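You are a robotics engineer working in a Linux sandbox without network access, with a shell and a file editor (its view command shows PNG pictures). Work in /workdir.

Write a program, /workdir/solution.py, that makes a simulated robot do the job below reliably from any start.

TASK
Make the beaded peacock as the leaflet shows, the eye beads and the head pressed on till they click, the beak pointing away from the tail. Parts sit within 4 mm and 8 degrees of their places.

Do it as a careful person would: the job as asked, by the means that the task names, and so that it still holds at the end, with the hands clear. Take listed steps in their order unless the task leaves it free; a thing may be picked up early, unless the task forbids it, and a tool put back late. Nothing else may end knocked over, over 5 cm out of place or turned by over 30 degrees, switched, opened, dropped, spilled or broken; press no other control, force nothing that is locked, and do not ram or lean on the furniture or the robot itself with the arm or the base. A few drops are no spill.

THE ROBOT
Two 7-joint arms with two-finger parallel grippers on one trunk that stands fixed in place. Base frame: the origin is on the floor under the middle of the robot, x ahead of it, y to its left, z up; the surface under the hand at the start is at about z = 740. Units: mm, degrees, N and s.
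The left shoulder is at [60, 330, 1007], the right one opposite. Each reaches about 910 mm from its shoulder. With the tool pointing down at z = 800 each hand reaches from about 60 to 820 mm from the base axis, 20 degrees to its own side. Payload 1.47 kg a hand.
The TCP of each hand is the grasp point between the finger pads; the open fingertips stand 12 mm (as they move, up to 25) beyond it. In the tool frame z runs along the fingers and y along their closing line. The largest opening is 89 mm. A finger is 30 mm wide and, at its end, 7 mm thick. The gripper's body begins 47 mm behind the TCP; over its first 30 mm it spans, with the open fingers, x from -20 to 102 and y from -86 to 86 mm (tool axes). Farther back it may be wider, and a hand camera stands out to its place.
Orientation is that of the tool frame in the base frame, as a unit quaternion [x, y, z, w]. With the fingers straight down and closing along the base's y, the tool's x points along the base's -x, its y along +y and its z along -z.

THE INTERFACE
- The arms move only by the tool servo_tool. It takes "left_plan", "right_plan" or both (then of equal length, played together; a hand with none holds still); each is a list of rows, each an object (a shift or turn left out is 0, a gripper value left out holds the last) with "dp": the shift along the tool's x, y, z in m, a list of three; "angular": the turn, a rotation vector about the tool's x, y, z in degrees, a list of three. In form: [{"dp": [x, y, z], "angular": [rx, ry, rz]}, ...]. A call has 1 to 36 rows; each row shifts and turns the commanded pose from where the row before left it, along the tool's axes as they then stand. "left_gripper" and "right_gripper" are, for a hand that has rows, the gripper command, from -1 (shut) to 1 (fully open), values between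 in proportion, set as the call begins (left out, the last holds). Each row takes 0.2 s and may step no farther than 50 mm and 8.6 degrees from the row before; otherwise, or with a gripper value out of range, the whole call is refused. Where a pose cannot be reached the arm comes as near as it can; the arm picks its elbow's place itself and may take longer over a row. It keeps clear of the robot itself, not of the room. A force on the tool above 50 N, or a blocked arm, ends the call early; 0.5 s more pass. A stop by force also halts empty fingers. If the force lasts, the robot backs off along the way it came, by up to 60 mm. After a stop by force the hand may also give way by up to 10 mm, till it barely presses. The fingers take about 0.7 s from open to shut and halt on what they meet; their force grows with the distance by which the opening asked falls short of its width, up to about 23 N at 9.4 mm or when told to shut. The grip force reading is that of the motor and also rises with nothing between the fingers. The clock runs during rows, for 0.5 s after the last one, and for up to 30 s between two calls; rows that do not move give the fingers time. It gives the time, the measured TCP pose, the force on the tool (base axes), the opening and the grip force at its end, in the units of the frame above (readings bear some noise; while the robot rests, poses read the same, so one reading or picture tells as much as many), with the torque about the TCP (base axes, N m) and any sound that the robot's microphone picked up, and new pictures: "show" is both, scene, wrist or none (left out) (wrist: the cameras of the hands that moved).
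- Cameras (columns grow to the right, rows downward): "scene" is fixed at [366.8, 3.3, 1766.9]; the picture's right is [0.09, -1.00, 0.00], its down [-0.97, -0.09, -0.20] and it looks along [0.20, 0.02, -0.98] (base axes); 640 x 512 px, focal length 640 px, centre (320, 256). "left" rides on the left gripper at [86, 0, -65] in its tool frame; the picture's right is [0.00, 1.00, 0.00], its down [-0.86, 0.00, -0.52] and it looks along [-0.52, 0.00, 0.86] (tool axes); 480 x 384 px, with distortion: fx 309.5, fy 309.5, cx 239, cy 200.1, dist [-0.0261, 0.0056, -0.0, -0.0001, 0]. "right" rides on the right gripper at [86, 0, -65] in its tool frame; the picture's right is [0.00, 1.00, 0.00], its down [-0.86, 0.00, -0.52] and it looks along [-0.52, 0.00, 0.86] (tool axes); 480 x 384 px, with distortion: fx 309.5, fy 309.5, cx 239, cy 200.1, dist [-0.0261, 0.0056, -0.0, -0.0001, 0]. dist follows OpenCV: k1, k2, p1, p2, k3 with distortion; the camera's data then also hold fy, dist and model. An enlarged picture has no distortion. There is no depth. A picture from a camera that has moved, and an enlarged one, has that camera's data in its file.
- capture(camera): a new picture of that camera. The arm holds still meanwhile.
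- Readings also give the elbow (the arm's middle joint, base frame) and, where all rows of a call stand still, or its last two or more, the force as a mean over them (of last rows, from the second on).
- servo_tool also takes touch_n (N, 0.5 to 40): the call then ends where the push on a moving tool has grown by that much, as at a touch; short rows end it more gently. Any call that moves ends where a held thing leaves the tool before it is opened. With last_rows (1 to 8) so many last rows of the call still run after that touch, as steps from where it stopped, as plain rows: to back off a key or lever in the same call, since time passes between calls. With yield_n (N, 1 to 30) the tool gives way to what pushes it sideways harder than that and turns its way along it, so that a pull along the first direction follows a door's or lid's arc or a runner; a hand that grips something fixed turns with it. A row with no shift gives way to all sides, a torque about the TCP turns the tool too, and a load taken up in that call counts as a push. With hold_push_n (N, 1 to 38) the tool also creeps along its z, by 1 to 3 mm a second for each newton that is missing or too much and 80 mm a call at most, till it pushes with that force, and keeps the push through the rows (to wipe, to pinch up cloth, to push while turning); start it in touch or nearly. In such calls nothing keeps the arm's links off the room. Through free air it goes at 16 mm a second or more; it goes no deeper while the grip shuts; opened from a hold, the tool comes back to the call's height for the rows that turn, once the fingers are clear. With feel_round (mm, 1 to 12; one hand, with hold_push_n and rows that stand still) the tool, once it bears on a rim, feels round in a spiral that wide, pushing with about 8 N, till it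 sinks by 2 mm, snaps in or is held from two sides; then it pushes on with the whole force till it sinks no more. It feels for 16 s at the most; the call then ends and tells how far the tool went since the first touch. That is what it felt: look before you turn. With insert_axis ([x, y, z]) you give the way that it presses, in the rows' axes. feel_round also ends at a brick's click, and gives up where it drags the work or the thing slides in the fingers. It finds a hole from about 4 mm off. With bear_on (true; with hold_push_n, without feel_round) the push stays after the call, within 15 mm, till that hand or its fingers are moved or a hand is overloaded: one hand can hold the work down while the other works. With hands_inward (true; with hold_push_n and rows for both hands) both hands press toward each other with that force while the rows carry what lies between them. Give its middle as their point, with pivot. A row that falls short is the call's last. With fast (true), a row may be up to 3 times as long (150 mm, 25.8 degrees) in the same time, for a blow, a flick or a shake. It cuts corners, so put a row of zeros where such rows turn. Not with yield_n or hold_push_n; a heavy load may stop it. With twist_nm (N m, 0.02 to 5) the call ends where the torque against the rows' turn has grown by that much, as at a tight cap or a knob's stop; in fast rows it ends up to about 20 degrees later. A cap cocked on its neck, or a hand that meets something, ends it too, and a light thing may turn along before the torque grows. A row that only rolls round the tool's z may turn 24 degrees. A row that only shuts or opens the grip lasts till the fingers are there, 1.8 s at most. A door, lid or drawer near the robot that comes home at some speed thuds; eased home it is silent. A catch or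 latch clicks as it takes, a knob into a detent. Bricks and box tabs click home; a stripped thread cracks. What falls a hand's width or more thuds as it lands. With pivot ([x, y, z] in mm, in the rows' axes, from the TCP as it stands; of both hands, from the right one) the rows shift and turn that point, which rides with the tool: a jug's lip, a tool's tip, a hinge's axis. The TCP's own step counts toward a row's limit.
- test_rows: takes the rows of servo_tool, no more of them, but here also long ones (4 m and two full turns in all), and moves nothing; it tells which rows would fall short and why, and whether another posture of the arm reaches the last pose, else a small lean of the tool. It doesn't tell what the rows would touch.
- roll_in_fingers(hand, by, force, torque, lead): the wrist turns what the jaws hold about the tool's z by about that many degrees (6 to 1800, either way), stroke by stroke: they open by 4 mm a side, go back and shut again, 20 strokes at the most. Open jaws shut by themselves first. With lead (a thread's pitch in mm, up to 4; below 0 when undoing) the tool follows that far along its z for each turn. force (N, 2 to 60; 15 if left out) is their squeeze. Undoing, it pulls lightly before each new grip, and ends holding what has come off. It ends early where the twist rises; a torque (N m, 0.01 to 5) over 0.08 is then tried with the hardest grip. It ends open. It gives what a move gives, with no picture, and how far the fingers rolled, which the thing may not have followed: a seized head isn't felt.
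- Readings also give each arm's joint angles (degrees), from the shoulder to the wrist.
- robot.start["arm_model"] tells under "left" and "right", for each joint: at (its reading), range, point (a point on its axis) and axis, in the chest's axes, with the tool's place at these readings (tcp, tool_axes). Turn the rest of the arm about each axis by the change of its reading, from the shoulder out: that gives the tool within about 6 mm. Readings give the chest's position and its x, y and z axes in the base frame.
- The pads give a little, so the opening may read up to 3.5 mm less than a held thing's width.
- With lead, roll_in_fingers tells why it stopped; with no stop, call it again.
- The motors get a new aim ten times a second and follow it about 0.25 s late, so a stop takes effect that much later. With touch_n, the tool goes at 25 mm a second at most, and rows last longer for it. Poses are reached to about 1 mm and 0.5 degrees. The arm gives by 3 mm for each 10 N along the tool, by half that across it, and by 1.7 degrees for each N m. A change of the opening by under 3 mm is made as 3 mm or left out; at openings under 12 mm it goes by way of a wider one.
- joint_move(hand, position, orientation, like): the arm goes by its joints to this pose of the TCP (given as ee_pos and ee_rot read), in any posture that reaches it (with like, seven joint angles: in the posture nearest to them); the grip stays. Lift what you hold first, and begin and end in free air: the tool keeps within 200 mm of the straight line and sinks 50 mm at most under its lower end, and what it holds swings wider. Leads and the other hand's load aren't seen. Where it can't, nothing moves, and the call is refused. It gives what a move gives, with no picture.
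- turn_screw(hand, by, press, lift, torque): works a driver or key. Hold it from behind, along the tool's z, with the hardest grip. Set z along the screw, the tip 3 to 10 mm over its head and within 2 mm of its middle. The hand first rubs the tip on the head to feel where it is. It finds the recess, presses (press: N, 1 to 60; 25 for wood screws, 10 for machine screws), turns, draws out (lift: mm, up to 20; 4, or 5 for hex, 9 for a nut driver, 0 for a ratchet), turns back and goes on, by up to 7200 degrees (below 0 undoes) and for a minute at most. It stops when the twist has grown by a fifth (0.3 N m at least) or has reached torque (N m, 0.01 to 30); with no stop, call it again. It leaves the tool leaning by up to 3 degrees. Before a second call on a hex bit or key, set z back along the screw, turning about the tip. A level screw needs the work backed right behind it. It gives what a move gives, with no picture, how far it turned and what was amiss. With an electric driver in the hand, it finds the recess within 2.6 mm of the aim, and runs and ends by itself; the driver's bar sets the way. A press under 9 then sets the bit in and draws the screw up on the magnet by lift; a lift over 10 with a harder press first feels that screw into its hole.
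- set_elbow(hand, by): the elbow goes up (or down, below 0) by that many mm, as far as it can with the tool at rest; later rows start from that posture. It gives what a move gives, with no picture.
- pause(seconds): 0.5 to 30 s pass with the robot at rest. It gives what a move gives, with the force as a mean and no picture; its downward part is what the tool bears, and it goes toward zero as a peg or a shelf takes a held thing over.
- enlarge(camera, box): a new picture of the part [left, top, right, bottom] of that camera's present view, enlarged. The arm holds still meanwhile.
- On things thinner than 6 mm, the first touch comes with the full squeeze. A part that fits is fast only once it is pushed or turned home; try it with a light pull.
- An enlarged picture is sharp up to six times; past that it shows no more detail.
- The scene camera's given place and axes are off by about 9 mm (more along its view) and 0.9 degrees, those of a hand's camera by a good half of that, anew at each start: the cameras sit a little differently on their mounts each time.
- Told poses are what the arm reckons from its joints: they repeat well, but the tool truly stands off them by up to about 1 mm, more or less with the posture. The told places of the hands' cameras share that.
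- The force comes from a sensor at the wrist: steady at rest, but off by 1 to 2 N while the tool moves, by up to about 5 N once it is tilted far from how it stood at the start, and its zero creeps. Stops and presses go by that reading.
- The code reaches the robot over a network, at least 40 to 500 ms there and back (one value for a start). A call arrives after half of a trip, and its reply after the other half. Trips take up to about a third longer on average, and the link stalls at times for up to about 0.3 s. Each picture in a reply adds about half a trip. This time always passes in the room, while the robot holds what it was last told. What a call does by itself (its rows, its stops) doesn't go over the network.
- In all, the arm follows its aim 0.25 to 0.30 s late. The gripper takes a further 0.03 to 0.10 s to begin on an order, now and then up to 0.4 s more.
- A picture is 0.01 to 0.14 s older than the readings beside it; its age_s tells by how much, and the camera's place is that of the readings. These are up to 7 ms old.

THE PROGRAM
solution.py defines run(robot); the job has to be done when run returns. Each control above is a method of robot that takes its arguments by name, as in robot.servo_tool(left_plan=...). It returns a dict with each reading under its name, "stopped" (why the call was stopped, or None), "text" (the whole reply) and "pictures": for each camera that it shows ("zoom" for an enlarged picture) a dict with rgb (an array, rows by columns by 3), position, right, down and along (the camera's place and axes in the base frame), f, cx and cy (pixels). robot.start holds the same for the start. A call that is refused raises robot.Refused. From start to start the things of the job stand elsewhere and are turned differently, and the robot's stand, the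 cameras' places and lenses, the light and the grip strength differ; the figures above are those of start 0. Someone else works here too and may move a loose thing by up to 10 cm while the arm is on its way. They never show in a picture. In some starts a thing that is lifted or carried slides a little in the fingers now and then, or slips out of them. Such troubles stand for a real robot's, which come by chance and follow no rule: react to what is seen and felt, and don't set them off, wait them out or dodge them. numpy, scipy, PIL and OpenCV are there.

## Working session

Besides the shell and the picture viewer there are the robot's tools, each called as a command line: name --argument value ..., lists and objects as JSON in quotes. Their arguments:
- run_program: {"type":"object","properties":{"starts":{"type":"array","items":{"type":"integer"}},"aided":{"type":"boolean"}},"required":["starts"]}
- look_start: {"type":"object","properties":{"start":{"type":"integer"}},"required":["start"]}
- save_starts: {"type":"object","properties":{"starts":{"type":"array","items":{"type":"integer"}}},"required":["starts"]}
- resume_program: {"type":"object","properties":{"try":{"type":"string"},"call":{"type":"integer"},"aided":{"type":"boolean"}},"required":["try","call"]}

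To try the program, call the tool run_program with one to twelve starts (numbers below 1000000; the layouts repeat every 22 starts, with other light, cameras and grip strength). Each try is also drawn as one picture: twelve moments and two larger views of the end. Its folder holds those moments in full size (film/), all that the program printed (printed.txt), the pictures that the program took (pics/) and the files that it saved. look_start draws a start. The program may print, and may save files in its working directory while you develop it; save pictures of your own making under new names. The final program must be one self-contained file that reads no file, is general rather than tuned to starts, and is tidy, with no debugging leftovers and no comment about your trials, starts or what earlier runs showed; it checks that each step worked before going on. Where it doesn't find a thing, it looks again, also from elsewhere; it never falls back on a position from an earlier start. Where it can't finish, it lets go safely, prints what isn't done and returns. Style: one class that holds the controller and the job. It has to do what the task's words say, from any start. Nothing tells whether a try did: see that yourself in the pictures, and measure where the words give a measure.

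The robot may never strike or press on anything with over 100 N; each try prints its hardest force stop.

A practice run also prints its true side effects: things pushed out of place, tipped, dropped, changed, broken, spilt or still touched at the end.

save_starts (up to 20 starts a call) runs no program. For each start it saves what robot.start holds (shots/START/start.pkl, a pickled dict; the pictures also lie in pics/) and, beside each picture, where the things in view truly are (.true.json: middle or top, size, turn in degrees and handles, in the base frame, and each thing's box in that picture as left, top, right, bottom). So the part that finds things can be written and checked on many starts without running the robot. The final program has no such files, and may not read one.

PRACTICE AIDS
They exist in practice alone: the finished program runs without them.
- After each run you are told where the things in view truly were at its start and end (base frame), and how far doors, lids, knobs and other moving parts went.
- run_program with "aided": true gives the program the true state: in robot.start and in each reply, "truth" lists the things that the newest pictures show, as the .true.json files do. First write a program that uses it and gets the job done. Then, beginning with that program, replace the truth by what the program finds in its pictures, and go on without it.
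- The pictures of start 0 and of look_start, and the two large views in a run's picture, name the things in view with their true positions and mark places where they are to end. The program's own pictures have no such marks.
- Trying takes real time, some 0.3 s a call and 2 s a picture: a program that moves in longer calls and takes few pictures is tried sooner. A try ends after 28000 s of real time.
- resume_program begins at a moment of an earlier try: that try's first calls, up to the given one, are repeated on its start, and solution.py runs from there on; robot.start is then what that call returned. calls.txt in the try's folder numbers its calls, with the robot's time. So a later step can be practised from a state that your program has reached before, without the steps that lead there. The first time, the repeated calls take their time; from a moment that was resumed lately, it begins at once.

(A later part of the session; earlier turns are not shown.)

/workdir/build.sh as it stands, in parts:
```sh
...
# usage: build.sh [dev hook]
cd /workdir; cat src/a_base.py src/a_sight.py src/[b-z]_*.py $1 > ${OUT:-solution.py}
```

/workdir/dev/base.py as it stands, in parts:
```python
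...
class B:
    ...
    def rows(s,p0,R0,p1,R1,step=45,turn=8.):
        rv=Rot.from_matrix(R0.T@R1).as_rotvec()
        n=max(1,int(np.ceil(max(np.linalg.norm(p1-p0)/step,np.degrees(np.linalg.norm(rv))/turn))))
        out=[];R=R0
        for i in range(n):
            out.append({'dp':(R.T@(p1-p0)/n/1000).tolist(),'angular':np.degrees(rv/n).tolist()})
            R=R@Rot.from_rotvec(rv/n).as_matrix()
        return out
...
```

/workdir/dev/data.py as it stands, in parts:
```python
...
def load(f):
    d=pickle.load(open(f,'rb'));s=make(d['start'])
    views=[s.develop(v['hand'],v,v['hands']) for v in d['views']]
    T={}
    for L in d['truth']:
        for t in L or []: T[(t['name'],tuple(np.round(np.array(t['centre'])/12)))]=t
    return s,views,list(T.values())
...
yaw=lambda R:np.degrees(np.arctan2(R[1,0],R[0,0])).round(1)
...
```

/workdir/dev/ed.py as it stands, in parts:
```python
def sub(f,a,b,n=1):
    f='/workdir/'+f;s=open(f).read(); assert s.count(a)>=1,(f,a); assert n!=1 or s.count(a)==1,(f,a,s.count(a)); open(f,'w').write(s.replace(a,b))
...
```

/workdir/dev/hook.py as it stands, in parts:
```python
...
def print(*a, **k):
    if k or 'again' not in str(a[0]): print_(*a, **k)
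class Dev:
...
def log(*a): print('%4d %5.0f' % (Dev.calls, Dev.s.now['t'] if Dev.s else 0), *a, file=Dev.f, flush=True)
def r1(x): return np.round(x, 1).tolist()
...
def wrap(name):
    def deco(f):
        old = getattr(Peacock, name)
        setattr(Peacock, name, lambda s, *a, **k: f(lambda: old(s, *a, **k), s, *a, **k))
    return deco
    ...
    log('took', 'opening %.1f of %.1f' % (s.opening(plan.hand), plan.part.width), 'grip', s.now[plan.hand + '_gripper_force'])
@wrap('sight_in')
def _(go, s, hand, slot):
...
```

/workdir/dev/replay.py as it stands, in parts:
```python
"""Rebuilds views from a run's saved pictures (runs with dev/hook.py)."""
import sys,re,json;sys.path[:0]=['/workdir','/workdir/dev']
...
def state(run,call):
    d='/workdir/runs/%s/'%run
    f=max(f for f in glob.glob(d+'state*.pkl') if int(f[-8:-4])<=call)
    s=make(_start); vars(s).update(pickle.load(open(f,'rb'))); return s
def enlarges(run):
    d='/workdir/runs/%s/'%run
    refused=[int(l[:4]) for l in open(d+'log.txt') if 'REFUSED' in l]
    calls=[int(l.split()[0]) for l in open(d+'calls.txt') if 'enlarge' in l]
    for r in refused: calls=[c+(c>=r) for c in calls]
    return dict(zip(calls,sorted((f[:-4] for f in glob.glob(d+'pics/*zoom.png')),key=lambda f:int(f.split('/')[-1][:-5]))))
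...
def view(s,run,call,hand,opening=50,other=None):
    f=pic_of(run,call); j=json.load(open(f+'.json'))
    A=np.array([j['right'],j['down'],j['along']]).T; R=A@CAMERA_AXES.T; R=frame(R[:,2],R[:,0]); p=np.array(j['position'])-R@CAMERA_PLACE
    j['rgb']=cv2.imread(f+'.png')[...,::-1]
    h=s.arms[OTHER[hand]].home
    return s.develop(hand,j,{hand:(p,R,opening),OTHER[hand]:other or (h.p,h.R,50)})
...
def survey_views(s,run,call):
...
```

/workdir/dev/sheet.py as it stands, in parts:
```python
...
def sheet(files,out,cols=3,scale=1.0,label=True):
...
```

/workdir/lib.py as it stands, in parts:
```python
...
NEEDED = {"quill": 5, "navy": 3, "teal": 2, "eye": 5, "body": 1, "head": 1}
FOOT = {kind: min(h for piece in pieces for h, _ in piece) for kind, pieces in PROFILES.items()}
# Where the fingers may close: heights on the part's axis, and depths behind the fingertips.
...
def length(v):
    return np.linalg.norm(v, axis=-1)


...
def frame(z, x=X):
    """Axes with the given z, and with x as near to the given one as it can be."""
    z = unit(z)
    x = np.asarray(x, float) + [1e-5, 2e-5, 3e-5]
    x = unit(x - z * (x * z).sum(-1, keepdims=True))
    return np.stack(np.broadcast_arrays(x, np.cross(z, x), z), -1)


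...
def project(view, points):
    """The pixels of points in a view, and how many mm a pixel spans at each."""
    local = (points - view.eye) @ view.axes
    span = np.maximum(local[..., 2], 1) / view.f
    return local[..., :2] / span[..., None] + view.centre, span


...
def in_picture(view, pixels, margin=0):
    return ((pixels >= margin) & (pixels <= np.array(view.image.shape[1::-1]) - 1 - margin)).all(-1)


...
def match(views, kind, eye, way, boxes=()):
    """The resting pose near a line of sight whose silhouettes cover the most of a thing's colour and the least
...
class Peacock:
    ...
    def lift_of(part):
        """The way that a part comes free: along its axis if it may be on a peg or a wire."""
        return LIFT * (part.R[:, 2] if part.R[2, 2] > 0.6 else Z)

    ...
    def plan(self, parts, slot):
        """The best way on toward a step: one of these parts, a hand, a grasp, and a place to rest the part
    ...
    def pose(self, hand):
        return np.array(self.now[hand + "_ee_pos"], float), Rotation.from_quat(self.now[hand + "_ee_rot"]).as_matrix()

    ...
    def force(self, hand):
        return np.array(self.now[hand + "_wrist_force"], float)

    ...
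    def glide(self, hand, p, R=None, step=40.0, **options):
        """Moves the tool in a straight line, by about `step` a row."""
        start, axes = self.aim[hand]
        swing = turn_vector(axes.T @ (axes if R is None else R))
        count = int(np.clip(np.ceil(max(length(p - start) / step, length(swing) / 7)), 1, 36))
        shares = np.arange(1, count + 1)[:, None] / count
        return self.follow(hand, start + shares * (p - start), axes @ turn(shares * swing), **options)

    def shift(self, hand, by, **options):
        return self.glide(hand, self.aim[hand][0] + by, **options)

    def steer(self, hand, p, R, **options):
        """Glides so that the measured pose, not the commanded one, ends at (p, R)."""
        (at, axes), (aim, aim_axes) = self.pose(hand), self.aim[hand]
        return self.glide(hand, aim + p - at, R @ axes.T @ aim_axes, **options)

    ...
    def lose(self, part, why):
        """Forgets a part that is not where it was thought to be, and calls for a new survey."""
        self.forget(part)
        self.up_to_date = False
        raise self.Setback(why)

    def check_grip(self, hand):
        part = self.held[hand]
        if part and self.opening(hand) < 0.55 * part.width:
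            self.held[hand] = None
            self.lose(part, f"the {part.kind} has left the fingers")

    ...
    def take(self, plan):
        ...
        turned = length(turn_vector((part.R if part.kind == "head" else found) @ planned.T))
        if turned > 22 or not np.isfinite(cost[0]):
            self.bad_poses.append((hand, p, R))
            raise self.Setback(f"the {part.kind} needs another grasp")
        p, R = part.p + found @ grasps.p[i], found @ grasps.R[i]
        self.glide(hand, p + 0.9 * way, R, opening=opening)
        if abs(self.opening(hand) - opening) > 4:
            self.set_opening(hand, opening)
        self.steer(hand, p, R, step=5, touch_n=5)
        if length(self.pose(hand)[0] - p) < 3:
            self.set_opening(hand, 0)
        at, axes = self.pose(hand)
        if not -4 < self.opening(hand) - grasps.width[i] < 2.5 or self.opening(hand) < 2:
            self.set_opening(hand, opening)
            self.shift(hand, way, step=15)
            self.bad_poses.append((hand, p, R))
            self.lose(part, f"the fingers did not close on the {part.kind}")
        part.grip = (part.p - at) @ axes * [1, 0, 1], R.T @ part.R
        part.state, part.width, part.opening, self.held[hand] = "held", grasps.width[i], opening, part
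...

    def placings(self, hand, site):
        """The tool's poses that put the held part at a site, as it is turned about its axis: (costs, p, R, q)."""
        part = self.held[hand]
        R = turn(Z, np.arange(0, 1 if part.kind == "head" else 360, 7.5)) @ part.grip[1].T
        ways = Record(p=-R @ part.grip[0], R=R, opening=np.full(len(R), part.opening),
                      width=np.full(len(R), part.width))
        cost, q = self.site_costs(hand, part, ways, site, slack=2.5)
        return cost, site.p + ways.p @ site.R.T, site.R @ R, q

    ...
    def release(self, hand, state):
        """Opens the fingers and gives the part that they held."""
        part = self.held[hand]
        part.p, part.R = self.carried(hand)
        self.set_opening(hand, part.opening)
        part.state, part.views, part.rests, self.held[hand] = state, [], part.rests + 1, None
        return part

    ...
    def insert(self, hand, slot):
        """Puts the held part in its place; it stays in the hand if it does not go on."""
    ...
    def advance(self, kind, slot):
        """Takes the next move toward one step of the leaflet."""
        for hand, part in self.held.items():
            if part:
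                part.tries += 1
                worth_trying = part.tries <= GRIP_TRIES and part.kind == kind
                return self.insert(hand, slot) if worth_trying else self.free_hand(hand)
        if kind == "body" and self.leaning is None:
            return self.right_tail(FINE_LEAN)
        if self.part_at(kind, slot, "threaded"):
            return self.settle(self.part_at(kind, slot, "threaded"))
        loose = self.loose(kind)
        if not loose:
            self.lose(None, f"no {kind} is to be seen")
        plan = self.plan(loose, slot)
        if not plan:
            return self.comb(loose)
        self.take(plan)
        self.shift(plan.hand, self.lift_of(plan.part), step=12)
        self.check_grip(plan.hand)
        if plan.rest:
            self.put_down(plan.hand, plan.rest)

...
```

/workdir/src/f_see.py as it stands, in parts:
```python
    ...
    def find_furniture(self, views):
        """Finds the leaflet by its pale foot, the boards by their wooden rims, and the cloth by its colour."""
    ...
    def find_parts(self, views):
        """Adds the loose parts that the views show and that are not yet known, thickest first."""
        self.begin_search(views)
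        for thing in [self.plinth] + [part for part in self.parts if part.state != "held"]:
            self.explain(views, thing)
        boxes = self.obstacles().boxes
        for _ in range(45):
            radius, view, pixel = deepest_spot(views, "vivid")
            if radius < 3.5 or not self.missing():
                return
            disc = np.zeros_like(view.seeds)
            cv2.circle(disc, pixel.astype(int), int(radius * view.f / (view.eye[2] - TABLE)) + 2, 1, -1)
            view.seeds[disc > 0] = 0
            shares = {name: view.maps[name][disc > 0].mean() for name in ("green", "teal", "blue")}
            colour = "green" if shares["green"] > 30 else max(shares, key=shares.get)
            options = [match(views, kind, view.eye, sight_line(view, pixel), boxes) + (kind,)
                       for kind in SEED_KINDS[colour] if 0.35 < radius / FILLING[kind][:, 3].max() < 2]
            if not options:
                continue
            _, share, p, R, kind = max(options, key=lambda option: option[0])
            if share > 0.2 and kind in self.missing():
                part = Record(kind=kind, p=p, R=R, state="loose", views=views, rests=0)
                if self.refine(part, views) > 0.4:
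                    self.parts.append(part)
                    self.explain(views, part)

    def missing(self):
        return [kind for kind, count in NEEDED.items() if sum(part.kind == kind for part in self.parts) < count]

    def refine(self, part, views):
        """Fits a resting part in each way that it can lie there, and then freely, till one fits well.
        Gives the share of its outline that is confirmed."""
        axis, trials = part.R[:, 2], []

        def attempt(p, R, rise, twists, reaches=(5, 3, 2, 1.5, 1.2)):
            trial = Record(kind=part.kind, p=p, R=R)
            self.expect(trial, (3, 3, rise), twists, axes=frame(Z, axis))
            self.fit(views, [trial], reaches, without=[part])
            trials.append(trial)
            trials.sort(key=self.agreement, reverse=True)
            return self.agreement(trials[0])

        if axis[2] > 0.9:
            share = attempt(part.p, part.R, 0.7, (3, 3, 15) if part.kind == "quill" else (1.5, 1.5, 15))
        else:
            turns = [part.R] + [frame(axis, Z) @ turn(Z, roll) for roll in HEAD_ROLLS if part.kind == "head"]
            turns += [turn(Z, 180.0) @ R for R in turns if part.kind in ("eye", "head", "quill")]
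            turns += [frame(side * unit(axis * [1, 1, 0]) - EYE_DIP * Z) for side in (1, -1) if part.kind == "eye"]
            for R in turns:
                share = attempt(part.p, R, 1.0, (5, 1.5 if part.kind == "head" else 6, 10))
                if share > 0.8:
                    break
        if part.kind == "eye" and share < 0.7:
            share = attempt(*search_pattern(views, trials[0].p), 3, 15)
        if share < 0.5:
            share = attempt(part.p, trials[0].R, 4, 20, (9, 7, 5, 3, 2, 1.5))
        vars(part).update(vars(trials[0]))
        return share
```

resume_program --try "030_start107" --call 109

```text
start 107: the program ran to its end; ended at 242 s after 12 calls; force stops 0; side effects: none; picture: runs/031_start107/film.png
truly, at the start (base frame, mm): peacock plinth middle [521.0, 23.0, 785.0], turned 119.0 degrees; quill middle [632.0, 365.0, 799.0], turned 90.0 degrees; large navy silk bead middle [580.0, 184.0, 766.0], turned -134.0 degrees; quill middle [632.0, 323.0, 799.0], turned 90.0 degrees; large teal silk bead middle [675.0, 238.0, 757.0], turned -180.0 degrees; quill middle [632.0, 281.0, 799.0], turned 90.0 degrees; large navy silk bead middle [708.0, 289.0, 757.0], turned -69.0 degrees; quill middle [632.0, 239.0, 799.0], turned 90.0 degrees; large teal silk bead middle [484.0, 198.0, 757.0], turned 73.0 degrees; quill middle [632.0, 197.0, 799.0], turned 90.0 degrees; large navy silk bead middle [585.0, 299.0, 766.0], turned -136.0 degrees; lapis body bead middle [536.0, -345.0, 761.0], turned -179.0 degrees; eye bead middle [653.0, -164.0, 762.0], turned -171.0 degrees; eye bead middle [555.0, -174.0, 762.0], turned 4.0 degrees; eye bead middle [459.0, -267.0, 753.0], turned -130.0 degrees; eye bead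 middle [690.0, -286.0, 753.0], turned -117.0 degrees
truly, at the end (base frame, mm): peacock plinth middle [521.0, 23.0, 785.0], turned 119.0 degrees; quill middle [475.0, 53.0, 827.0], turned 40.0 degrees; large navy silk bead middle [558.0, 197.0, 766.0], turned -150.0 degrees; quill middle [522.0, -31.0, 826.0], turned 40.0 degrees; large teal silk bead middle [675.0, 238.0, 757.0], turned -180.0 degrees; quill middle [632.0, 278.0, 799.0], turned 90.0 degrees; large navy silk bead middle [708.0, 289.0, 757.0], turned -69.0 degrees; quill middle [626.0, 236.0, 799.0], turned 75.0 degrees; large teal silk bead middle [455.0, 219.0, 750.0], turned 60.0 degrees; quill middle [615.0, 196.0, 799.0], turned 75.0 degrees; large navy silk bead middle [593.0, 306.0, 766.0], turned -151.0 degrees; lapis body bead middle [536.0, -345.0, 761.0], turned -179.0 degrees; eye bead middle [653.0, -164.0, 762.0], turned -171.0 degrees; eye bead middle [555.0, -174.0, 762.0], turned 4.0 degrees; eye bead middle [459.0, -267.0, 753.0], turned -130.0 degrees; eye bead middle [690.0, -286.0, 753.0], turned -117.0 degrees
start [624.3, 282.4, 839.3] [0.6, 0.8, -1.8] [-0.13, -0.1, -0.1] 14.4 
z [[0.774, 0.044, 0.632], [-0.011, -0.996, 0.083], [0.633, -0.071, -0.771]]
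shut [624.6, 282.9, 839.5] [0.5, -0.5, -1.6] [0.1, -0.16, -0.08] 4.0 
up [624.2, 283.5, 840.9] [-0.3, 0.7, -3.9] [0.03, -0.15, -0.05] 4.0 
up [624.5, 283.6, 844.5] [-0.1, 1.0, -3.8] [-0.01, -0.15, -0.08] 4.0 
up [624.0, 284.2, 849.5] [-0.1, 1.1, -3.9] [0.03, -0.1, -0.08] 4.0 
up [624.3, 283.1, 859.3] [0.4, 0.5, -4.6] [-0.03, -0.2, -0.05] 4.0 
up [624.5, 283.1, 869.6] [0.2, 0.7, -4.1] [-0.08, -0.17, -0.07] 4.0 
up [624.2, 283.8, 888.7] [0.3, 0.7, -4.4] [-0.07, -0.19, -0.07] 4.0 
down [624.6, 282.6, 842.3] [0.1, 0.6, 1.9] [-0.13, -0.12, -0.07] 4.0 
open [624.6, 282.5, 842.2] [-0.4, 0.9, -1.2] [-0.11, -0.18, -0.08] 14.0 
up [624.2, 283.0, 863.5] [-0.1, 0.7, -1.5] [-0.1, -0.17, -0.08] 14.0 
up [624.5, 282.5, 888.5] [0.0, 1.2, -1.2] [-0.15, -0.13, -0.11] 14.0
```

```bash
cd /workdir && python3 - <<'E'
import sys; sys.path.insert(0,'dev')
from ed import *
sub('src/f_see.py','''        if share < 0.5:
            share = attempt(part.p, trials[0].R, 4, 20, (9, 7, 5, 3, 2, 1.5))
        vars(part).update(vars(trials[0]))
''','''        if part.kind == "quill" and axis[2] > 0.9:
            trials[0].R = np.eye(3)
        elif share < 0.5:
            share = attempt(part.p, trials[0].R, 4, 20, (9, 7, 5, 3, 2, 1.5))
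        vars(part).update(vars(trials[0]))
''')
sub('src/f_see.py','''        """Fits a resting part in each way that it can lie there, and then freely, till one fits well.
        Gives the share of its outline that is confirmed."""''','''        """Fits a resting part in each way that it can lie there, and then freely, till one fits well.
        A quill in the rack counts as plumb, since a tilted grip jams it. Gives the share that is confirmed."""''')
sub('src/g_job.py','''        self.steer(hand, p, R, step=5, touch_n=5)
        if length(self.pose(hand)[0] - p) < 3:
''','''        part.unloaded = self.force(hand)
        self.steer(hand, p, R, step=5, touch_n=5)
        if length(self.pose(hand)[0] - p) < 3:
''')
sub('src/g_job.py','''    def placings(self, hand, site):''','''    def lift(self, hand):
        """Lifts the gripped part off, a little at first, and lets it go again if the weight tells that it sticks."""
        part, start = self.held[hand], self.aim[hand][0]
        way = self.lift_of(part)
        for share in (0.15, 1):
            self.glide(hand, start + share * way, step=12)
            self.check_grip(hand)
            if (part.unloaded - self.force(hand))[2] > WEIGHTS.get(part.kind, 0) + 1.4:
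                self.glide(hand, start, step=4)
                self.release(hand, "loose")
                self.shift(hand, way, step=12)
                self.lose(part, f"the {part.kind} sticks to its board")

    def placings(self, hand, site):''')
sub('src/g_job.py','''        self.shift(plan.hand, self.lift_of(plan.part), step=12)
        self.check_grip(plan.hand)
''','''        self.lift(plan.hand)
''')
sub('src/a_base.py','''FOOT = {''','''WEIGHTS = {"body": 0.9, "eye": 0.3}
FOOT = {''')
s=open('dev/hook.py').read()
s=s.replace("@wrap('sight_in')","""@wrap('lift')
def _(go, s, hand):
    part = s.held[hand]; rows = []
    Dev.trace = lambda h, r, k: rows.append(r1(part.unloaded[2] - r[h + '_wrist_force'][2]))
    try: go()
    finally: Dev.trace = None; log('lift', part.kind, *rows)
@wrap('sight_in')""")
open('dev/hook.py','w').write(s)
E
OUT=lib.py ./build.sh; cat > /tmp/t.py <<'E'
import sys; sys.path[:0]=['/workdir','/workdir/dev']
from replay import *
run='030_start107'
s=state(run,286); s.traps=[]
views=survey_views(s,run,420); print(len(views))
q=Record(kind='quill',p=np.array([379,226,746.]),R=frame(X,Z))
ims=[]
for v in views:
    px,_=project(v,q.p)
    if in_picture(v,px,10): ims.append(cv2.resize(cv2.getRectSubPix(np.clip(v.image*130,0,255).astype(np.uint8)[...,::-1].copy(),(200,200),tuple(map(float,px))),None,fx=1.3,fy=1.3))
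print(len(ims)); sheet(ims[:6],'v/a.jpg',6,1)
import lib
m=lib.match
def spy(views,kind,eye,way,*a):
    r=m(views,kind,eye,way,*a)
    if length(r[2]-q.p)<60: print('  match',kind,'%.0f %.2f'%r[:2],r[2].round(),r[3][:,2])
    return r
lib.match=spy
rf=s.refine
def spy2(part,v):
    r=rf(part,v)
    if length(part.p-q.p)<60: print('  refine',part.kind,'%.2f'%r,part.p.round())
    return r
s.refine=spy2
s.parts=[p for p in s.parts if p.state=='set']; s.find_furniture(views); s.find_parts(views)
print([(p.kind,*p.p.round().astype(int).tolist()) for p in s.parts]); print([(b.p.round(),yaw(b.R)) for b in s.boards])
E
python3 /tmp/t.py
```

```text
0
0Traceback (most recent call last):
  File "/tmp/t.py", line 11, in <module>
    print(len(ims)); sheet(ims[:6],'v/a.jpg',6,1)
                     ~~~~~^^^^^^^^^^^^^^^^^^^^^^^
  File "/workdir/dev/sheet.py", line 9, in sheet
    H=max(i.shape[0] for i in ims);W=max(i.shape[1] for i in ims)
ValueError: max() iterable argument is empty
```

View /workdir/v/a.jpg

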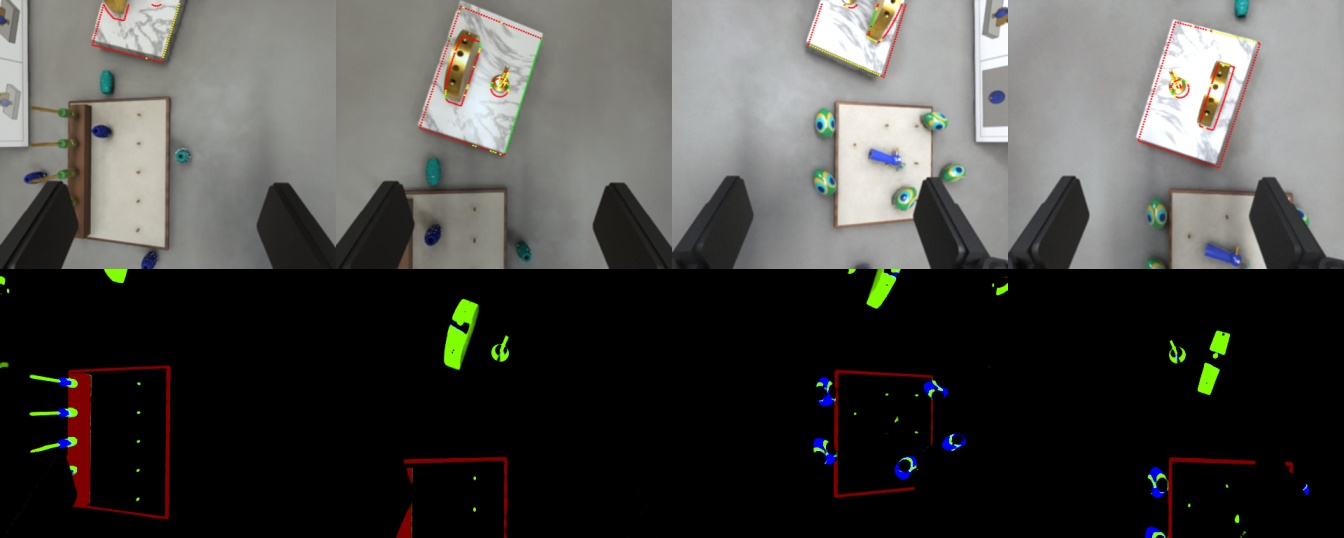

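```bash
cd /workdir && sed -i "s|^views=survey_views(s,run,420).*|views=[view(s,run,c,'left' if json.load(open(f+'.json'))['position'][1]>30 else 'right') for c,f in enlarges(run).items() if 286<c<=420 and json.load(open(f+'.json'))['f']<330 and json.load(open(f+'.json'))['along'][2]<-0.85]; print(len(views))|" /tmp/t.py && python3 /tmp/t.py
```

```text
32
6
  match navy 1818 0.68 [394. 207. 749.] [0. 1. 0.]
  match body -845 -0.17 [390. 206. 761.] [0. 0. 1.]
  match head 920 0.25 [392. 216. 750.] [-0.3  1.   0. ]
  refine navy 0.69 [394. 207. 750.]
  match eye -110 -0.08 [390. 209. 754.] [ 0.5 -0.9  0. ]
  match quill 86 0.04 [379. 225. 746.] [0. 1. 0.]
  match eye -104 -0.07 [388. 211. 754.] [-0.5  0.9  0. ]
  match quill 77 0.04 [378. 225. 746.] [0. 1. 0.]
  match eye -108 -0.08 [391. 208. 754.] [ 0.5 -0.9  0. ]
  match quill 74 0.04 [379. 225. 746.] [0. 1. 0.]
  match eye -108 -0.08 [390. 208. 754.] [ 0.5 -0.9  0. ]
  match quill 88 0.05 [379. 225. 746.] [0. 1. 0.]
  match eye -185 -0.13 [388. 215. 754.] [-0.5  0.9  0. ]
  match quill 84 0.04 [378. 225. 746.] [0. 1. 0.]
  match eye -103 -0.08 [391. 208. 754.] [ 0.5 -0.9  0. ]
  match quill 70 0.04 [379. 225. 746.] [0. 1. 0.]
  match eye -99 -0.07 [391. 208. 754.] [ 0.5 -0.9  0. ]
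  match quill 64 0.03 [379. 225. 746.] [0. 1. 0.]
[('quill', 533, -69, 828), ('quill', 452, -13, 828), ('quill', 515, -56, 842), ('body', 535, -345, 761), ('eye', 689, -286, 754), ('navy', 394, 207, 750), ('eye', 652, -164, 763), ('eye', 555, -176, 763), ('eye', 458, -267, 754), ('eye', 471, -149, 754), ('head', 581, -270, 759), ('teal', 466, 219, 749), ('navy', 465, 135, 774), ('teal', 675, 238, 757), ('navy', 708, 289, 757)]
[(array([512.,  88., 740.]), np.float64(18.5)), (array([ 580., -211.,  740.]), np.float64(0.3))]
```

View /workdir/v/a.jpg

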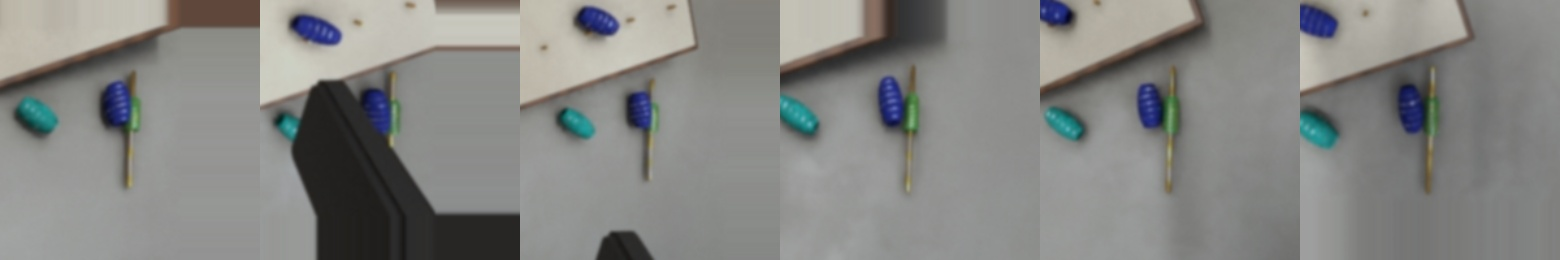

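```bash
cd /workdir && python3 - <<'E'
import sys; sys.path.insert(0,'dev')
from ed import *
sub('src/f_see.py','''            if share > 0.2 and kind in self.missing():''','''            if share > (-0.3 if kind == "quill" else 0.1) and kind in self.missing():''')
E
OUT=lib.py ./build.sh; python3 /tmp/t.py | grep -v "match eye" | cut -c1-150 | head -9
cat > dev/phantom.py <<'E'
"""Replays surveys with one more of each kind wanted, to see what false parts would pass."""
import sys,os,re; sys.path[:0]=['/workdir','/workdir/dev']
from replay import *
import lib
for k in lib.NEEDED: lib.NEEDED[k]+=1
jobs=[]
for r in sorted(glob.glob('/workdir/runs/027*')+glob.glob('/workdir/runs/030*')):
    run=r.split('/')[-1]
    if run[-3:] in('103','107'): continue
    L=[l for l in open(r+'/log.txt') if re.match(r'\s*\d+\s+\d+ survey',l)]
    pairs=[(int(a[:4]),int(b[:4])) for a,b in zip(L,L[1:]) if 'surveyed' in b and 'surveyed' not in a]
    jobs+=[(run,a,b) for a,b in pairs[:1]+pairs[1:][-1:]]
for run,a,b in jobs[int(sys.argv[1])::2]:
    try: s=state(run,b)
    except ValueError: continue
    s.traps=[]; views=[]
    for c,f in enlarges(run).items():
        j=json.load(open(f+'.json'))
        if a<c<=b and j['f']<330 and j['along'][2]<-0.85: views.append((c,j))
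    views=[view(s,run,c,'left' if k%8<4 else 'right',89) for k,(c,j) in enumerate(views[:8])]
    known=[p for p in s.parts if p.state!='held']; s.parts=[p for p in s.parts if p.state=='set']; n=len(s.parts)
    rf=s.refine; out=[]; m=lib.match; last={}
    def spym(views,kind,*a): r=m(views,kind,*a); last[kind]=r[1]; return r
    def spy(part,v):
        r=rf(part,v); real=any(p.kind==part.kind and length(p.p-part.p)<8 for p in known); out.append((real,part.kind,last[part.kind],r,part.p)); return r
    s.refine=spy; lib.match=spym; s.find_parts(views); lib.match=m
    real=[o for o in out if o[0]]
    print(run[1:3]+run[9:],b,'%d/%d'%(sum(o[3]>0.4 for o in real),len(known)-n),'min share %.2f agree %.2f'%(min([o[2] for o in real]+[1]),min([o[3] for o in real]+[1])),
          *['%s %.2f %.2f %s'%(o[1],o[2],o[3],o[4].round().astype(int).tolist()) for o in out if not o[0] and o[3]>0.3],flush=True)
E
python3 dev/phantom.py 0 > /tmp/o0 2>&1 & python3 dev/phantom.py 1 > /tmp/o1 2>&1; wait; cat /tmp/o0 /tmp/o1 | cut -c1-190
```

```text
32
6
  match navy 1818 0.68 [394. 207. 749.] [0. 1. 0.]
  match body -845 -0.17 [390. 206. 761.] [0. 0. 1.]
  match head 920 0.25 [392. 216. 750.] [-0.3  1.   0. ]
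  refine navy 0.69 [394. 207. 750.]
  match quill 86 0.04 [379. 225. 746.] [0. 1. 0.]
  refine quill 0.48 [378. 226. 747.]
[('quill', 533, -69, 828), ('quill', 452, -13, 828), ('quill', 515, -56, 842), ('body', 535, -345, 761), ('eye', 689, -286, 754), ('navy', 394, 207, 7
2766 75 17/17 min share 0.54 agree 0.68
2767 76 17/17 min share 0.48 agree 0.63
2769 44 17/17 min share 0.50 agree 0.55
2771 75 17/17 min share 0.52 agree 0.51
2777 43 16/17 min share 0.60 agree 0.63
2782 45 17/17 min share 0.45 agree 0.65
30100 46 17/17 min share 0.58 agree 0.65
30102 76 17/17 min share 0.51 agree 0.69
30105 44 17/17 min share 0.40 agree 0.69
30106 604 3/3 min share 0.44 agree 0.64
30109 47 17/17 min share 0.54 agree 0.64
30110 75 17/17 min share 0.53 agree 0.61
30111 77 17/17 min share 0.53 agree 0.66
2766 1165 3/3 min share 0.41 agree 0.53
2767 176 15/15 min share 0.46 agree 0.52
2769 788 1/1 min share 0.58 agree 0.61
2774 78 17/17 min share 0.58 agree 0.68
2780 77 16/17 min share 0.46 agree 0.61 eye 0.60 0.52 [764, -138, 754]
2782 550 5/5 min share 0.46 agree 0.71
30101 44 17/17 min share 0.50 agree 0.56
30104 45 17/17 min share 0.47 agree 0.69
30106 45 17/17 min share 0.47 agree 0.55
30108 43 17/17 min share 0.54 agree 0.60
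30109 165 14/14 min share 0.52 agree 0.67
30110 568 4/4 min share 0.53 agree 0.75
```

```bash
cd /workdir
cat dev/truth.py; for k in 100 101 102 104 105 106 108 109 110 111; do echo "## $k"; grep -E "SETBACK|STOPPED.*(blocked|N)|thud|TRAVEL|NO CAMERA|no plan|comb plan|shoulder|TAKEN|leans" runs/030_start$k/log.txt | sed 's/in-plane.*//' | cut -c1-130; done
```

```text
"""usage: truth.py RUN  (reads /tmp/truth.txt: lines 'start | plinth x y; x y z ; ...' of eye beads)"""
import sys,re,numpy as np
for line in open('/tmp/truth.txt'):
    st,rest=line.split('|'); st=st.strip()
    log=open(f'/workdir/runs/{sys.argv[1]}_start{st}/log.txt').read()
    m=re.findall(r"leans (\[.*?\]) in-plane (\[.*?\]) agree .*?\] (\[.*?\]) (\S+)",log)[-1]
    pts=[np.array(p.split(),float) for p in rest.split(';')]
    p=np.r_[np.clip(eval(m[2])[:2],pts[0]-.5,pts[0]+.5),740]; yaw=np.radians(float(m[3]))
    R=np.array([[np.cos(yaw),-np.sin(yaw),0],[np.sin(yaw),np.cos(yaw),0],[0,0,1]]); out=[]
    for e in pts[1:]:
        l=(e-p)@R-[0,26,37]; a=np.degrees(np.arctan2(l[0],l[2])); k=np.round(a/22)*22; r=np.hypot(l[0],l[2]); i=int(k/22)+2
        out.append('%d: in %.1f (%.1f) out %.1f (%.1f) =%.1f'%(i,np.radians(a-k)*r,eval(m[1])[i],l[1],eval(m[0])[i],np.hypot(np.radians(a-k)*r,l[1])))
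    print(st,' | '.join(sorted(out)))
## 100
 319   555 TRAVEL FAILED left [622.8, 223.7, 829.8] at [685.9, 2.9, 951.9] q [28.0, 39.9, -0.2, 66.3, -1.0, 61.4, 5.0] want [11.2,
 319   555 SETBACK teal 1 the hand did not get there
 572   945 search_fingers 0.67 against 0.58 [-0.5, 0.2, -0.0] TAKEN
 602   982 leans [2.1, 1.7, 1.1, -0.8, -1.7] 
 644  1050 leans [1.6, 0.8, 3.2, -1.0, 0.1] 
 675  1098 leans [0.8, 0.6, -1.1, -0.9, -0.1] 
 711  1160 SETBACK head None the head needs another grasp
 765  1244 TRAVEL FAILED right [430.0, -360.0, 1030.0] at [692.8, -66.7, 923.5] q [19.8, 40.6, -2.1, 68.7, 16.4, 64.6, 107.7] want
 779  1270 leans [1.8, 1.7, -1.1, -0.9, 0.4] 
 800  1305 leans [0.4, 1.6, -1.5, -1.1, 0.3] 
## 101
 210   407 TRAVEL FAILED right [430.0, -360.0, 1030.0] at [461.4, 166.6, 880.6] q [79.0, 66.3, -13.8, 53.8, -55.0, 97.5, 85.6] wan
 607  1078 leans [0.1, -1.5, -0.2, 1.1, 1.8] 
 639  1135 leans [0.2, -0.6, -0.1, 1.3, -0.1] 
 740  1306 leans [-0.1, -2.0, -2.3, 1.4, -0.4] 
 770  1360 leans [-0.1, 0.0, 0.5, 1.7, -0.4] 
## 102
 126   267 TRAVEL FAILED right [537.5, 89.3, 849.2] at [660.2, -225.4, 1029.4] q [-10.1, 18.9, 3.0, 97.3, 60.9, 69.8, -64.1] want 
 126   267 TRAVEL FAILED right [514.5, 62.0, 841.5] at [660.2, -225.4, 1029.4] q [-10.1, 18.9, 3.0, 97.3, 60.9, 69.8, -64.1] want 
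 126   267 TRAVEL FAILED right [440.2, 27.6, 887.5] at [660.2, -225.4, 1029.4] q [-10.1, 18.9, 3.0, 97.3, 60.9, 69.8, -64.1] want 
 126   267 TRAVEL FAILED right [531.8, 75.1, 865.1] at [660.2, -225.4, 1029.4] q [-10.1, 18.9, 3.0, 97.3, 60.9, 69.8, -64.1] want 
 126   267 TRAVEL FAILED right [448.1, 2.1, 913.7] at [660.2, -225.4, 1029.4] q [-10.1, 18.9, 3.0, 97.3, 60.9, 69.8, -64.1] want [
 126   267 TRAVEL FAILED right [463.5, 76.3, 901.9] at [660.2, -225.4, 1029.4] q [-10.1, 18.9, 3.0, 97.3, 60.9, 69.8, -64.1] want 
 126   267 NO CAMERA PLACE right
 282   568 TRAVEL FAILED right [532.8, 54.2, 880.5] at [430.2, -359.7, 1029.8] q [-4.6, -41.6, -0.9, 151.5, 2.5, 43.6, -6.8] want 
 286   578 TRAVEL FAILED right [647.7, -98.6, 1166.8] at [656.3, -287.3, 910.4] q [-30.4, 56.2, 14.6, 78.3, 68.8, 98.5, -96.4] wan
 457   896 TRAVEL FAILED left [409.3, -85.7, 948.3] at [430.0, 420.1, 1029.8] q [-13.9, -38.7, -2.8, 149.6, 8.2, 43.7, -21.1] want
 503   971 search_fingers 0.70 against 0.54 [0.1, 0.0, 0.1] TAKEN
 613  1146 leans [-1.6, -1.6, -0.4, 0.6, -1.4] 
 658  1230 leans [0.2, 0.3, -0.4, 0.8, -0.4] 
 698  1309 SETBACK head None the head needs another grasp
 762  1436 leans [0.0, 0.0, -0.5, 1.5, -1.0] 
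## 104
  89   177 TRAVEL FAILED right [495.7, 3.1, 855.5] at [700.8, -224.6, 942.8] q [-12.9, 52.0, 10.5, 56.5, 41.8, 90.5, -28.2] want [
 141   268 TRAVEL FAILED right [430.0, -360.0, 1030.0] at [494.0, 54.8, 841.0] q [73.7, 68.6, -14.2, 63.6, -57.3, 103.9, 84.6] wan
 160   303 TRAVEL FAILED right [481.0, 2.9, 865.2] at [657.2, -231.2, 959.6] q [-17.3, 45.4, 10.2, 69.9, 50.5, 94.7, -95.0] want [
 189   354 TRAVEL FAILED right [491.3, 34.7, 868.5] at [583.3, -258.3, 938.4] q [-10.4, 16.7, 2.3, 107.4, 44.6, 70.2, 61.0] want [
 427   773 TRAVEL FAILED left [558.7, -131.5, 1053.7] at [565.3, -125.8, 1056.1] q [4.3, 45.1, 74.3, 75.1, -71.6, 80.3, -9.8] want
 433   784 search_fingers 0.67 against 0.55 [-0.2, -0.0, 0.1] TAKEN
 545   952 search_fingers 0.70 against 0.58 [-0.1, -0.4, -0.2] TAKEN
 576   994 leans [-1.5, -1.7, 1.4, 3.0, 1.8] 
 620  1067 leans [-0.3, -1.6, 1.5, 2.0, 1.3] 
 653  1123 leans [-0.2, -1.6, 1.5, 1.5, 0.7] 
 676  1162 leans [-0.3, -1.6, 1.5, 1.3, 0.7] 
 788  1351 leans [-1.5, -1.7, 1.5, 2.4, 1.8] 
 821  1409 leans [-1.6, -1.8, 1.4, 1.0, 1.0] 
## 105
 124   250 TRAVEL FAILED right [516.3, 53.1, 867.9] at [686.6, -197.0, 990.9] q [-8.8, 30.7, 7.1, 83.2, 49.6, 72.0, -49.9] want [6
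 308   602 TRAVEL FAILED left [577.5, 281.2, 826.5] at [621.5, -27.7, 960.3] q [32.9, 27.5, 0.3, 85.9, -3.0, 51.3, 13.7] want [10.
 308   602 SETBACK teal 1 the hand did not get there
 448   865 search_fingers 0.78 against 0.56 [-0.2, 0.7, 0.1] TAKEN
 526   991 search_fingers 0.66 against 0.54 [0.0, -0.1, 0.4] TAKEN
 550  1026 SETBACK eye 2 the eye needs another grasp
 603  1118 leans [-2.5, 0.4, 2.2, 1.7, 0.3] 
 627  1163 leans [0.8, 0.3, 2.1, 1.7, 0.4] 
 710  1325 leans [0.8, 1.1, 2.2, 2.2, 0.6] 
## 106
  95   186 TRAVEL FAILED right [544.2, 74.2, 860.2] at [584.3, -226.0, 1018.1] q [0.0, -3.1, 3.7, 120.4, 34.1, 46.0, 68.0] want [7
  95   186 TRAVEL FAILED right [526.9, 56.1, 843.3] at [584.3, -226.0, 1018.1] q [0.0, -3.1, 3.7, 120.4, 34.1, 46.0, 68.0] want [7
  95   186 TRAVEL FAILED right [480.4, 102.6, 867.2] at [584.3, -226.0, 1018.1] q [0.0, -3.1, 3.7, 120.4, 34.1, 46.0, 68.0] want [
  95   186 TRAVEL FAILED right [475.4, 71.0, 899.5] at [584.3, -226.0, 1018.1] q [0.0, -3.1, 3.7, 120.4, 34.1, 46.0, 68.0] want [7
  95   186 TRAVEL FAILED right [463.2, -5.7, 914.6] at [584.3, -226.0, 1018.1] q [0.0, -3.1, 3.7, 120.4, 34.1, 46.0, 68.0] want [6
 430   769 search_fingers 0.67 against 0.55 [-2.0, 0.0, 1.9] TAKEN
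 545   944 SETBACK eye 2 the fingers did not close on the eye
 570   982 == no plan eye 2
 570   982 comb plan eye [733.1, -195.4, 753.5] ('right', 'cost -16.0', 'draw', [24.0, -41.6, -0.0], 'off', [11.8, 7.6, 20.4], 'z'
 580  1011 SETBACK eye 2 the eye had to be moved toward the open
 623  1084 search_fingers 0.63 against 0.51 [0.2, -0.1, -0.6] TAKEN
 655  1126 leans [-1.4, -1.3, 0.1, -2.6, 3.1] 
 702  1206 leans [-1.4, -1.4, 0.0, 0.1, 0.6] 
 732  1256 leans [-0.8, -0.6, 0.1, 0.1, 0.7] 
 752  1288 search_fingers 0.61 against 0.53 [-0.3, -0.1, -0.4] TAKEN
 772  1327 SETBACK head None the head needs another grasp
 776  1342 SETBACK head None the head needs another grasp
 781  1360 SETBACK head None the head needs another grasp
 878  1531 leans [-1.5, -1.5, -0.1, 0.5, 0.6] 
## 108
  58   122 TRAVEL FAILED right [481.1, 129.9, 894.5] at [536.7, -194.0, 1009.2] q [7.4, -11.0, -1.0, 132.1, 47.0, 42.8, 29.9] want
  58   122 TRAVEL FAILED right [450.4, 118.6, 862.5] at [536.7, -194.0, 1009.2] q [7.4, -11.0, -1.0, 132.1, 47.0, 42.8, 29.9] want
  58   122 TRAVEL FAILED right [429.7, 79.8, 860.4] at [536.7, -194.0, 1009.2] q [7.4, -11.0, -1.0, 132.1, 47.0, 42.8, 29.9] want 
  58   122 TRAVEL FAILED right [437.9, 96.4, 864.2] at [536.7, -194.0, 1009.2] q [7.4, -11.0, -1.0, 132.1, 47.0, 42.8, 29.9] want 
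  58   122 NO CAMERA PLACE right
  58   122 search_fingers 0.64 against 0.52 [-1.3, 1.5, 3.1] TAKEN
 231   424 TRAVEL FAILED right [424.0, 87.8, 907.9] at [429.9, -360.0, 1030.1] q [-3.7, -41.6, -2.0, 151.5, 2.1, 43.7, -6.8] want 
 234   430 TRAVEL FAILED right [424.0, 87.8, 907.9] at [620.2, -86.9, 1063.5] q [14.5, 30.1, 2.8, 61.9, 16.6, 89.6, 26.7] want [80
 239   441 TRAVEL FAILED right [424.0, 87.8, 907.9] at [528.4, -227.8, 937.7] q [-16.1, 29.2, 1.3, 104.6, 59.0, 98.7, 145.5] want 
 239   441 TRAVEL FAILED right [419.0, 77.0, 917.9] at [528.4, -227.8, 937.7] q [-16.1, 29.2, 1.3, 104.6, 59.0, 98.7, 145.5] want 
 239   441 TRAVEL FAILED right [439.0, 99.3, 915.2] at [528.4, -227.8, 937.7] q [-16.1, 29.2, 1.3, 104.6, 59.0, 98.7, 145.5] want 
 485   874 search_fingers 0.67 against 0.58 [0.6, -0.3, -0.2] TAKEN
 615  1074 leans [-2.3, 1.8, -1.1, 3.0, 3.0] 
 668  1169 leans [-0.7, -0.1, -1.1, 0.0, 0.0] 
 841  1419 leans [-2.2, -1.4, -1.9, 3.7, -0.8] 
 884  1496 leans [-1.4, -1.5, 0.6, 0.0, -0.8] 
## 109
 138   263 SETBACK quill 3 the quill is no longer there
 613  1063 search_fingers 0.66 against 0.53 [0.6, 0.1, 0.4] TAKEN
 647  1112 leans [-2.0, -1.5, -0.5, 1.6, -0.0] 
 687  1178 leans [-0.7, 0.2, -0.5, 0.9, -0.2] 
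 804  1377 leans [-2.0, -0.0, -1.4, 1.7, -0.6] 
 837  1435 leans [-0.9, -0.3, -1.4, 0.2, -0.7] 
## 110
  92   187 TRAVEL FAILED right [491.7, 41.1, 855.9] at [659.6, -194.4, 975.8] q [-7.6, 25.6, 5.5, 93.0, 52.5, 68.9, -54.0] want [6
 155   304 TRAVEL FAILED right [476.5, 42.8, 865.5] at [644.4, -192.9, 985.2] q [-8.0, 22.1, 5.9, 96.6, 52.8, 69.0, -54.1] want [7
 227   433 TRAVEL FAILED right [456.7, -3.5, 904.2] at [636.0, -165.0, 911.4] q [-4.4, 35.0, 5.9, 86.5, 44.8, 75.7, 20.3] want [59
 529   905 == no plan eye 3
 529   905 comb plan eye [737.7, -233.3, 754.1] ('right', 'cost -15.9', 'draw', [24.0, -41.6, -0.0], 'off', [-11.7, -7.8, 20.8], '
 529   905 comb plan eye [744.4, -198.0, 754.1] ('right', 'cost -11.5', 'draw', [-0.0, 28.0, -0.0], 'off', [15.6, 1.0, 25.5], 'z',
 540   932 SETBACK eye 3 the eye had to be moved toward the open
 658  1110 leans [0.5, 0.4, 0.5, 2.5, -1.1] 
 682  1150 leans [0.1, 0.2, 0.2, 1.7, -1.0] 
 706  1193 leans [0.3, 0.3, 0.2, 1.0, -1.0] 
 725  1233 TRAVEL FAILED left [669.2, 190.3, 948.8] at [388.1, 6.4, 912.5] q [70.6, 22.1, 3.8, 150.1, 63.1, -66.6, -93.4] want [-7
 730  1242 TRAVEL FAILED left [683.7, 167.7, 969.6] at [386.7, 16.8, 912.1] q [69.6, 6.0, 1.5, 139.9, -82.8, 71.2, -131.3] want [-
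 803  1366 leans [0.5, 0.5, -1.3, 1.9, -1.2] 
 827  1406 leans [0.3, 0.2, -1.5, 1.4, -1.3] 
## 111
   3     7 TRAVEL FAILED right [430.0, -360.0, 1030.0] at [421.3, -190.9, 1019.5] q [80.9, -29.2, -49.4, 125.1, -22.5, 76.1, -138.
   3     7 TRAVEL FAILED right [430.0, -360.0, 1030.0] at [421.3, -190.9, 1019.5] q [80.9, -29.2, -49.4, 125.1, -22.5, 76.1, -138.
 139   270 search_fingers 0.66 against 0.58 [-1.9, 0.7, -0.4] TAKEN
 657  1055 leans [3.1, 1.5, -0.6, -0.9, 0.2] 
 687  1101 leans [-0.0, -1.4, -0.7, -0.8, -0.0] 
 707  1132 leans [0.1, 0.0, -0.5, -0.8, 0.3] 
 728  1168 search_fingers 0.64 against 0.53 [0.9, 0.1, -0.4] TAKEN
 812  1301 leans [1.1, -0.9, -0.9, -0.1, -0.4] 
```

```bash
cd /workdir && cat > /tmp/truth.txt <<'E'
100 | 699 -31; 615 9 866; 654 4 894; 700 -6 904; 792 -19 866; 753 -14 894
101 | 580 35; 500 -13 866; 623 119 866; 563 55 904; 595 90 894
102 | 631 22; 627 -71 866; 683 100 866; 671 62 894; 641 -34 894
104 | 581 -101; 532 -77 894; 492 -76 866; 671 -74 866; 581 -74 904
105 | 637 -10; 726 -40 866; 685 -39 894; 546 -33 866; 586 -36 894; 636 -38 904
106 | 633 11; 666 -36 894; 651 63 894; 672 -75 866; 645 103 866
108 | 610 43; 618 98 894; 588 55 904; 539 -18 866; 641 131 866
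109 | 640 146; 569 207 866; 647 169 904; 732 130 866; 696 148 894
110 | 594 -12; 594 -36 904; 502 -26 866; 541 -33 894; 641 -43 894; 680 -48 866
111 | 616 -7; 679 -76 866; 640 2 904; 600 86 866; 662 -40 894; 617 49 894
E
python3 dev/truth.py 030 | sed 's/: in[^=]*=/=/g'; grep -nE "plinth \[|surveyed" runs/030_start109/log.txt | sed -E 's/(sight) grip.*mouth/\1 mouth/; s/doubt.*//; s/missing.*//' | cut -c1-110 | awk 'NR<9'; grep -E "^ *(1[0-9][0-9]|9[0-9]) " runs/030_start109/log.txt | cut -c1-250 | head -14
```

```text
100 0=2.3 | 1=2.9 | 2=3.0 | 3=3.2 | 4=3.1
101 0=3.0 | 2=2.6 | 3=2.6 | 4=3.2
102 0=3.0 | 1=2.7 | 3=3.0 | 4=3.3
104 0=2.8 | 1=2.9 | 2=1.2 | 4=2.8
105 0=3.3 | 1=2.3 | 2=1.9 | 3=2.6 | 4=2.6
106 0=3.4 | 1=2.4 | 3=3.0 | 4=3.1
108 0=4.1 | 2=3.1 | 3=2.7 | 4=3.4
109 0=3.3 | 2=4.3 | 3=2.5 | 4=3.4
110 0=2.9 | 1=3.0 | 2=3.7 | 3=2.6 | 4=3.4
111 0=3.7 | 1=2.5 | 2=2.4 | 3=2.4 | 4=2.6
2:  47    85 surveyed ([636.5, 141.2, 740.5], -21.4, 'agree 0.93') 
6:  63   127 sight mouth [-0.1, 0.2, 0.1] plinth [-0.1, 0.2, 0.1] 
14:  92   177 sight mouth [-0.3, 0.1, 0.1] plinth [-0.3, 0.1, 0.1] 
22: 121   228 sight mouth [1.1, -0.1, 0.0] plinth [1.2, -0.0, -0.0] 
31: 165   308 surveyed ([636.2, 141.7, 740.6], -21.5, 'agree 0.90') 
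35: 185   356 sight mouth [-0.1, -0.1, 0.1] plinth [-0.1, -0.1, 0.1] 
42: 221   418 sight mouth [0.1, -0.1, 0.0] plinth [0.1, -0.1, 0.0] 
50: 253   475 sight mouth [0.4, 0.1, -1.5] plinth [0.4, -0.3, -0.1] 
  92   177 sight grip [-0.6, -0.0, 0.8] [-0.4, 0.1, -0.3] mouth [-0.3, 0.1, 0.1] plinth [-0.3, 0.1, 0.1] doubt 0.39 [([8, 30, 62], [8, 50, 84]), ([114, 193, 276], [170, 232, 333])] o005
  95   182 thread True opening 4.0 [0.6 -0.1 25.6] F[-0.1 0.0 0.0] | [0.2 -0.5 -0.5] F[-1.4 0.0 0.3]
  99   185 push_home True opening 4.0 [0.3 -0.8 -0.7] F[-1.3 1.0 1.8] | [0.2 -1.0 -0.6] F[-0.9 0.2 4.0] | [0.1 -0.4 -0.5] F[-1.0 -1.1 3.0] | [-0.1 0.0 -0.6] F[0.1 -0.7 0.7]
 103   189 confirm [-0.5, 0.8, 1.5] tilt 1.1  [37, 83] [73, 123] o006
 103   189 == plan quill 1 left cost 1.1 [743.7, 384.4, 799.1] up 1.00 slant 45 h 26 w 4.0 gc 0.0 None cpu 4
 110   204 check quill moved [0.3, 0.2, 0.3] agree 0.68 of 150 o007
 113   211 took opening 4.0 of 4.0 grip 23.2
 115   213 REFUSED joint_move {'position': [605.4, 181.5, 924.6], 'like': [16.1, 43.8, -0.1, 59.1, -1.7, 100.1, -5.0]} left [14.2, 54.9, -8.8, 57.3, -37.6, 78.2, -68.6] it found no way there; nothing moved
 121   228 sight grip [-0.4, -0.1, 1.4] [-0.2, 1.2, -0.0] mouth [1.1, -0.1, 0.0] plinth [1.2, -0.0, -0.0] doubt 0.31 [([81, 75], [109, 99]), ([120, 224], [127, 322])] o008
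 124   233 thread True opening 4.0 [0.2 -0.7 25.3] F[-0.1 -0.2 -0.1] | [-0.1 -1.2 -0.2] F[0.1 -0.1 -0.1]
 126   235 push_home True opening 4.0 [0.2 -0.6 -0.2] F[-0.0 -0.2 3.0] | [-0.0 -1.3 -0.0] F[0.6 0.7 -0.2]
 130   239 confirm [0.2, -1.2, 1.3] tilt 1.4  [93, 104] [152, 141] o009
 130   239 == plan quill 3 left cost 1.0 [746.0, 426.2, 799.1] up 1.00 slant 60 h 26 w 4.0 gc 0.0 None cpu 4
 138   263 check quill moved [-0.1, 0.4, 0.1] agree 0.31 of 48 o010
```

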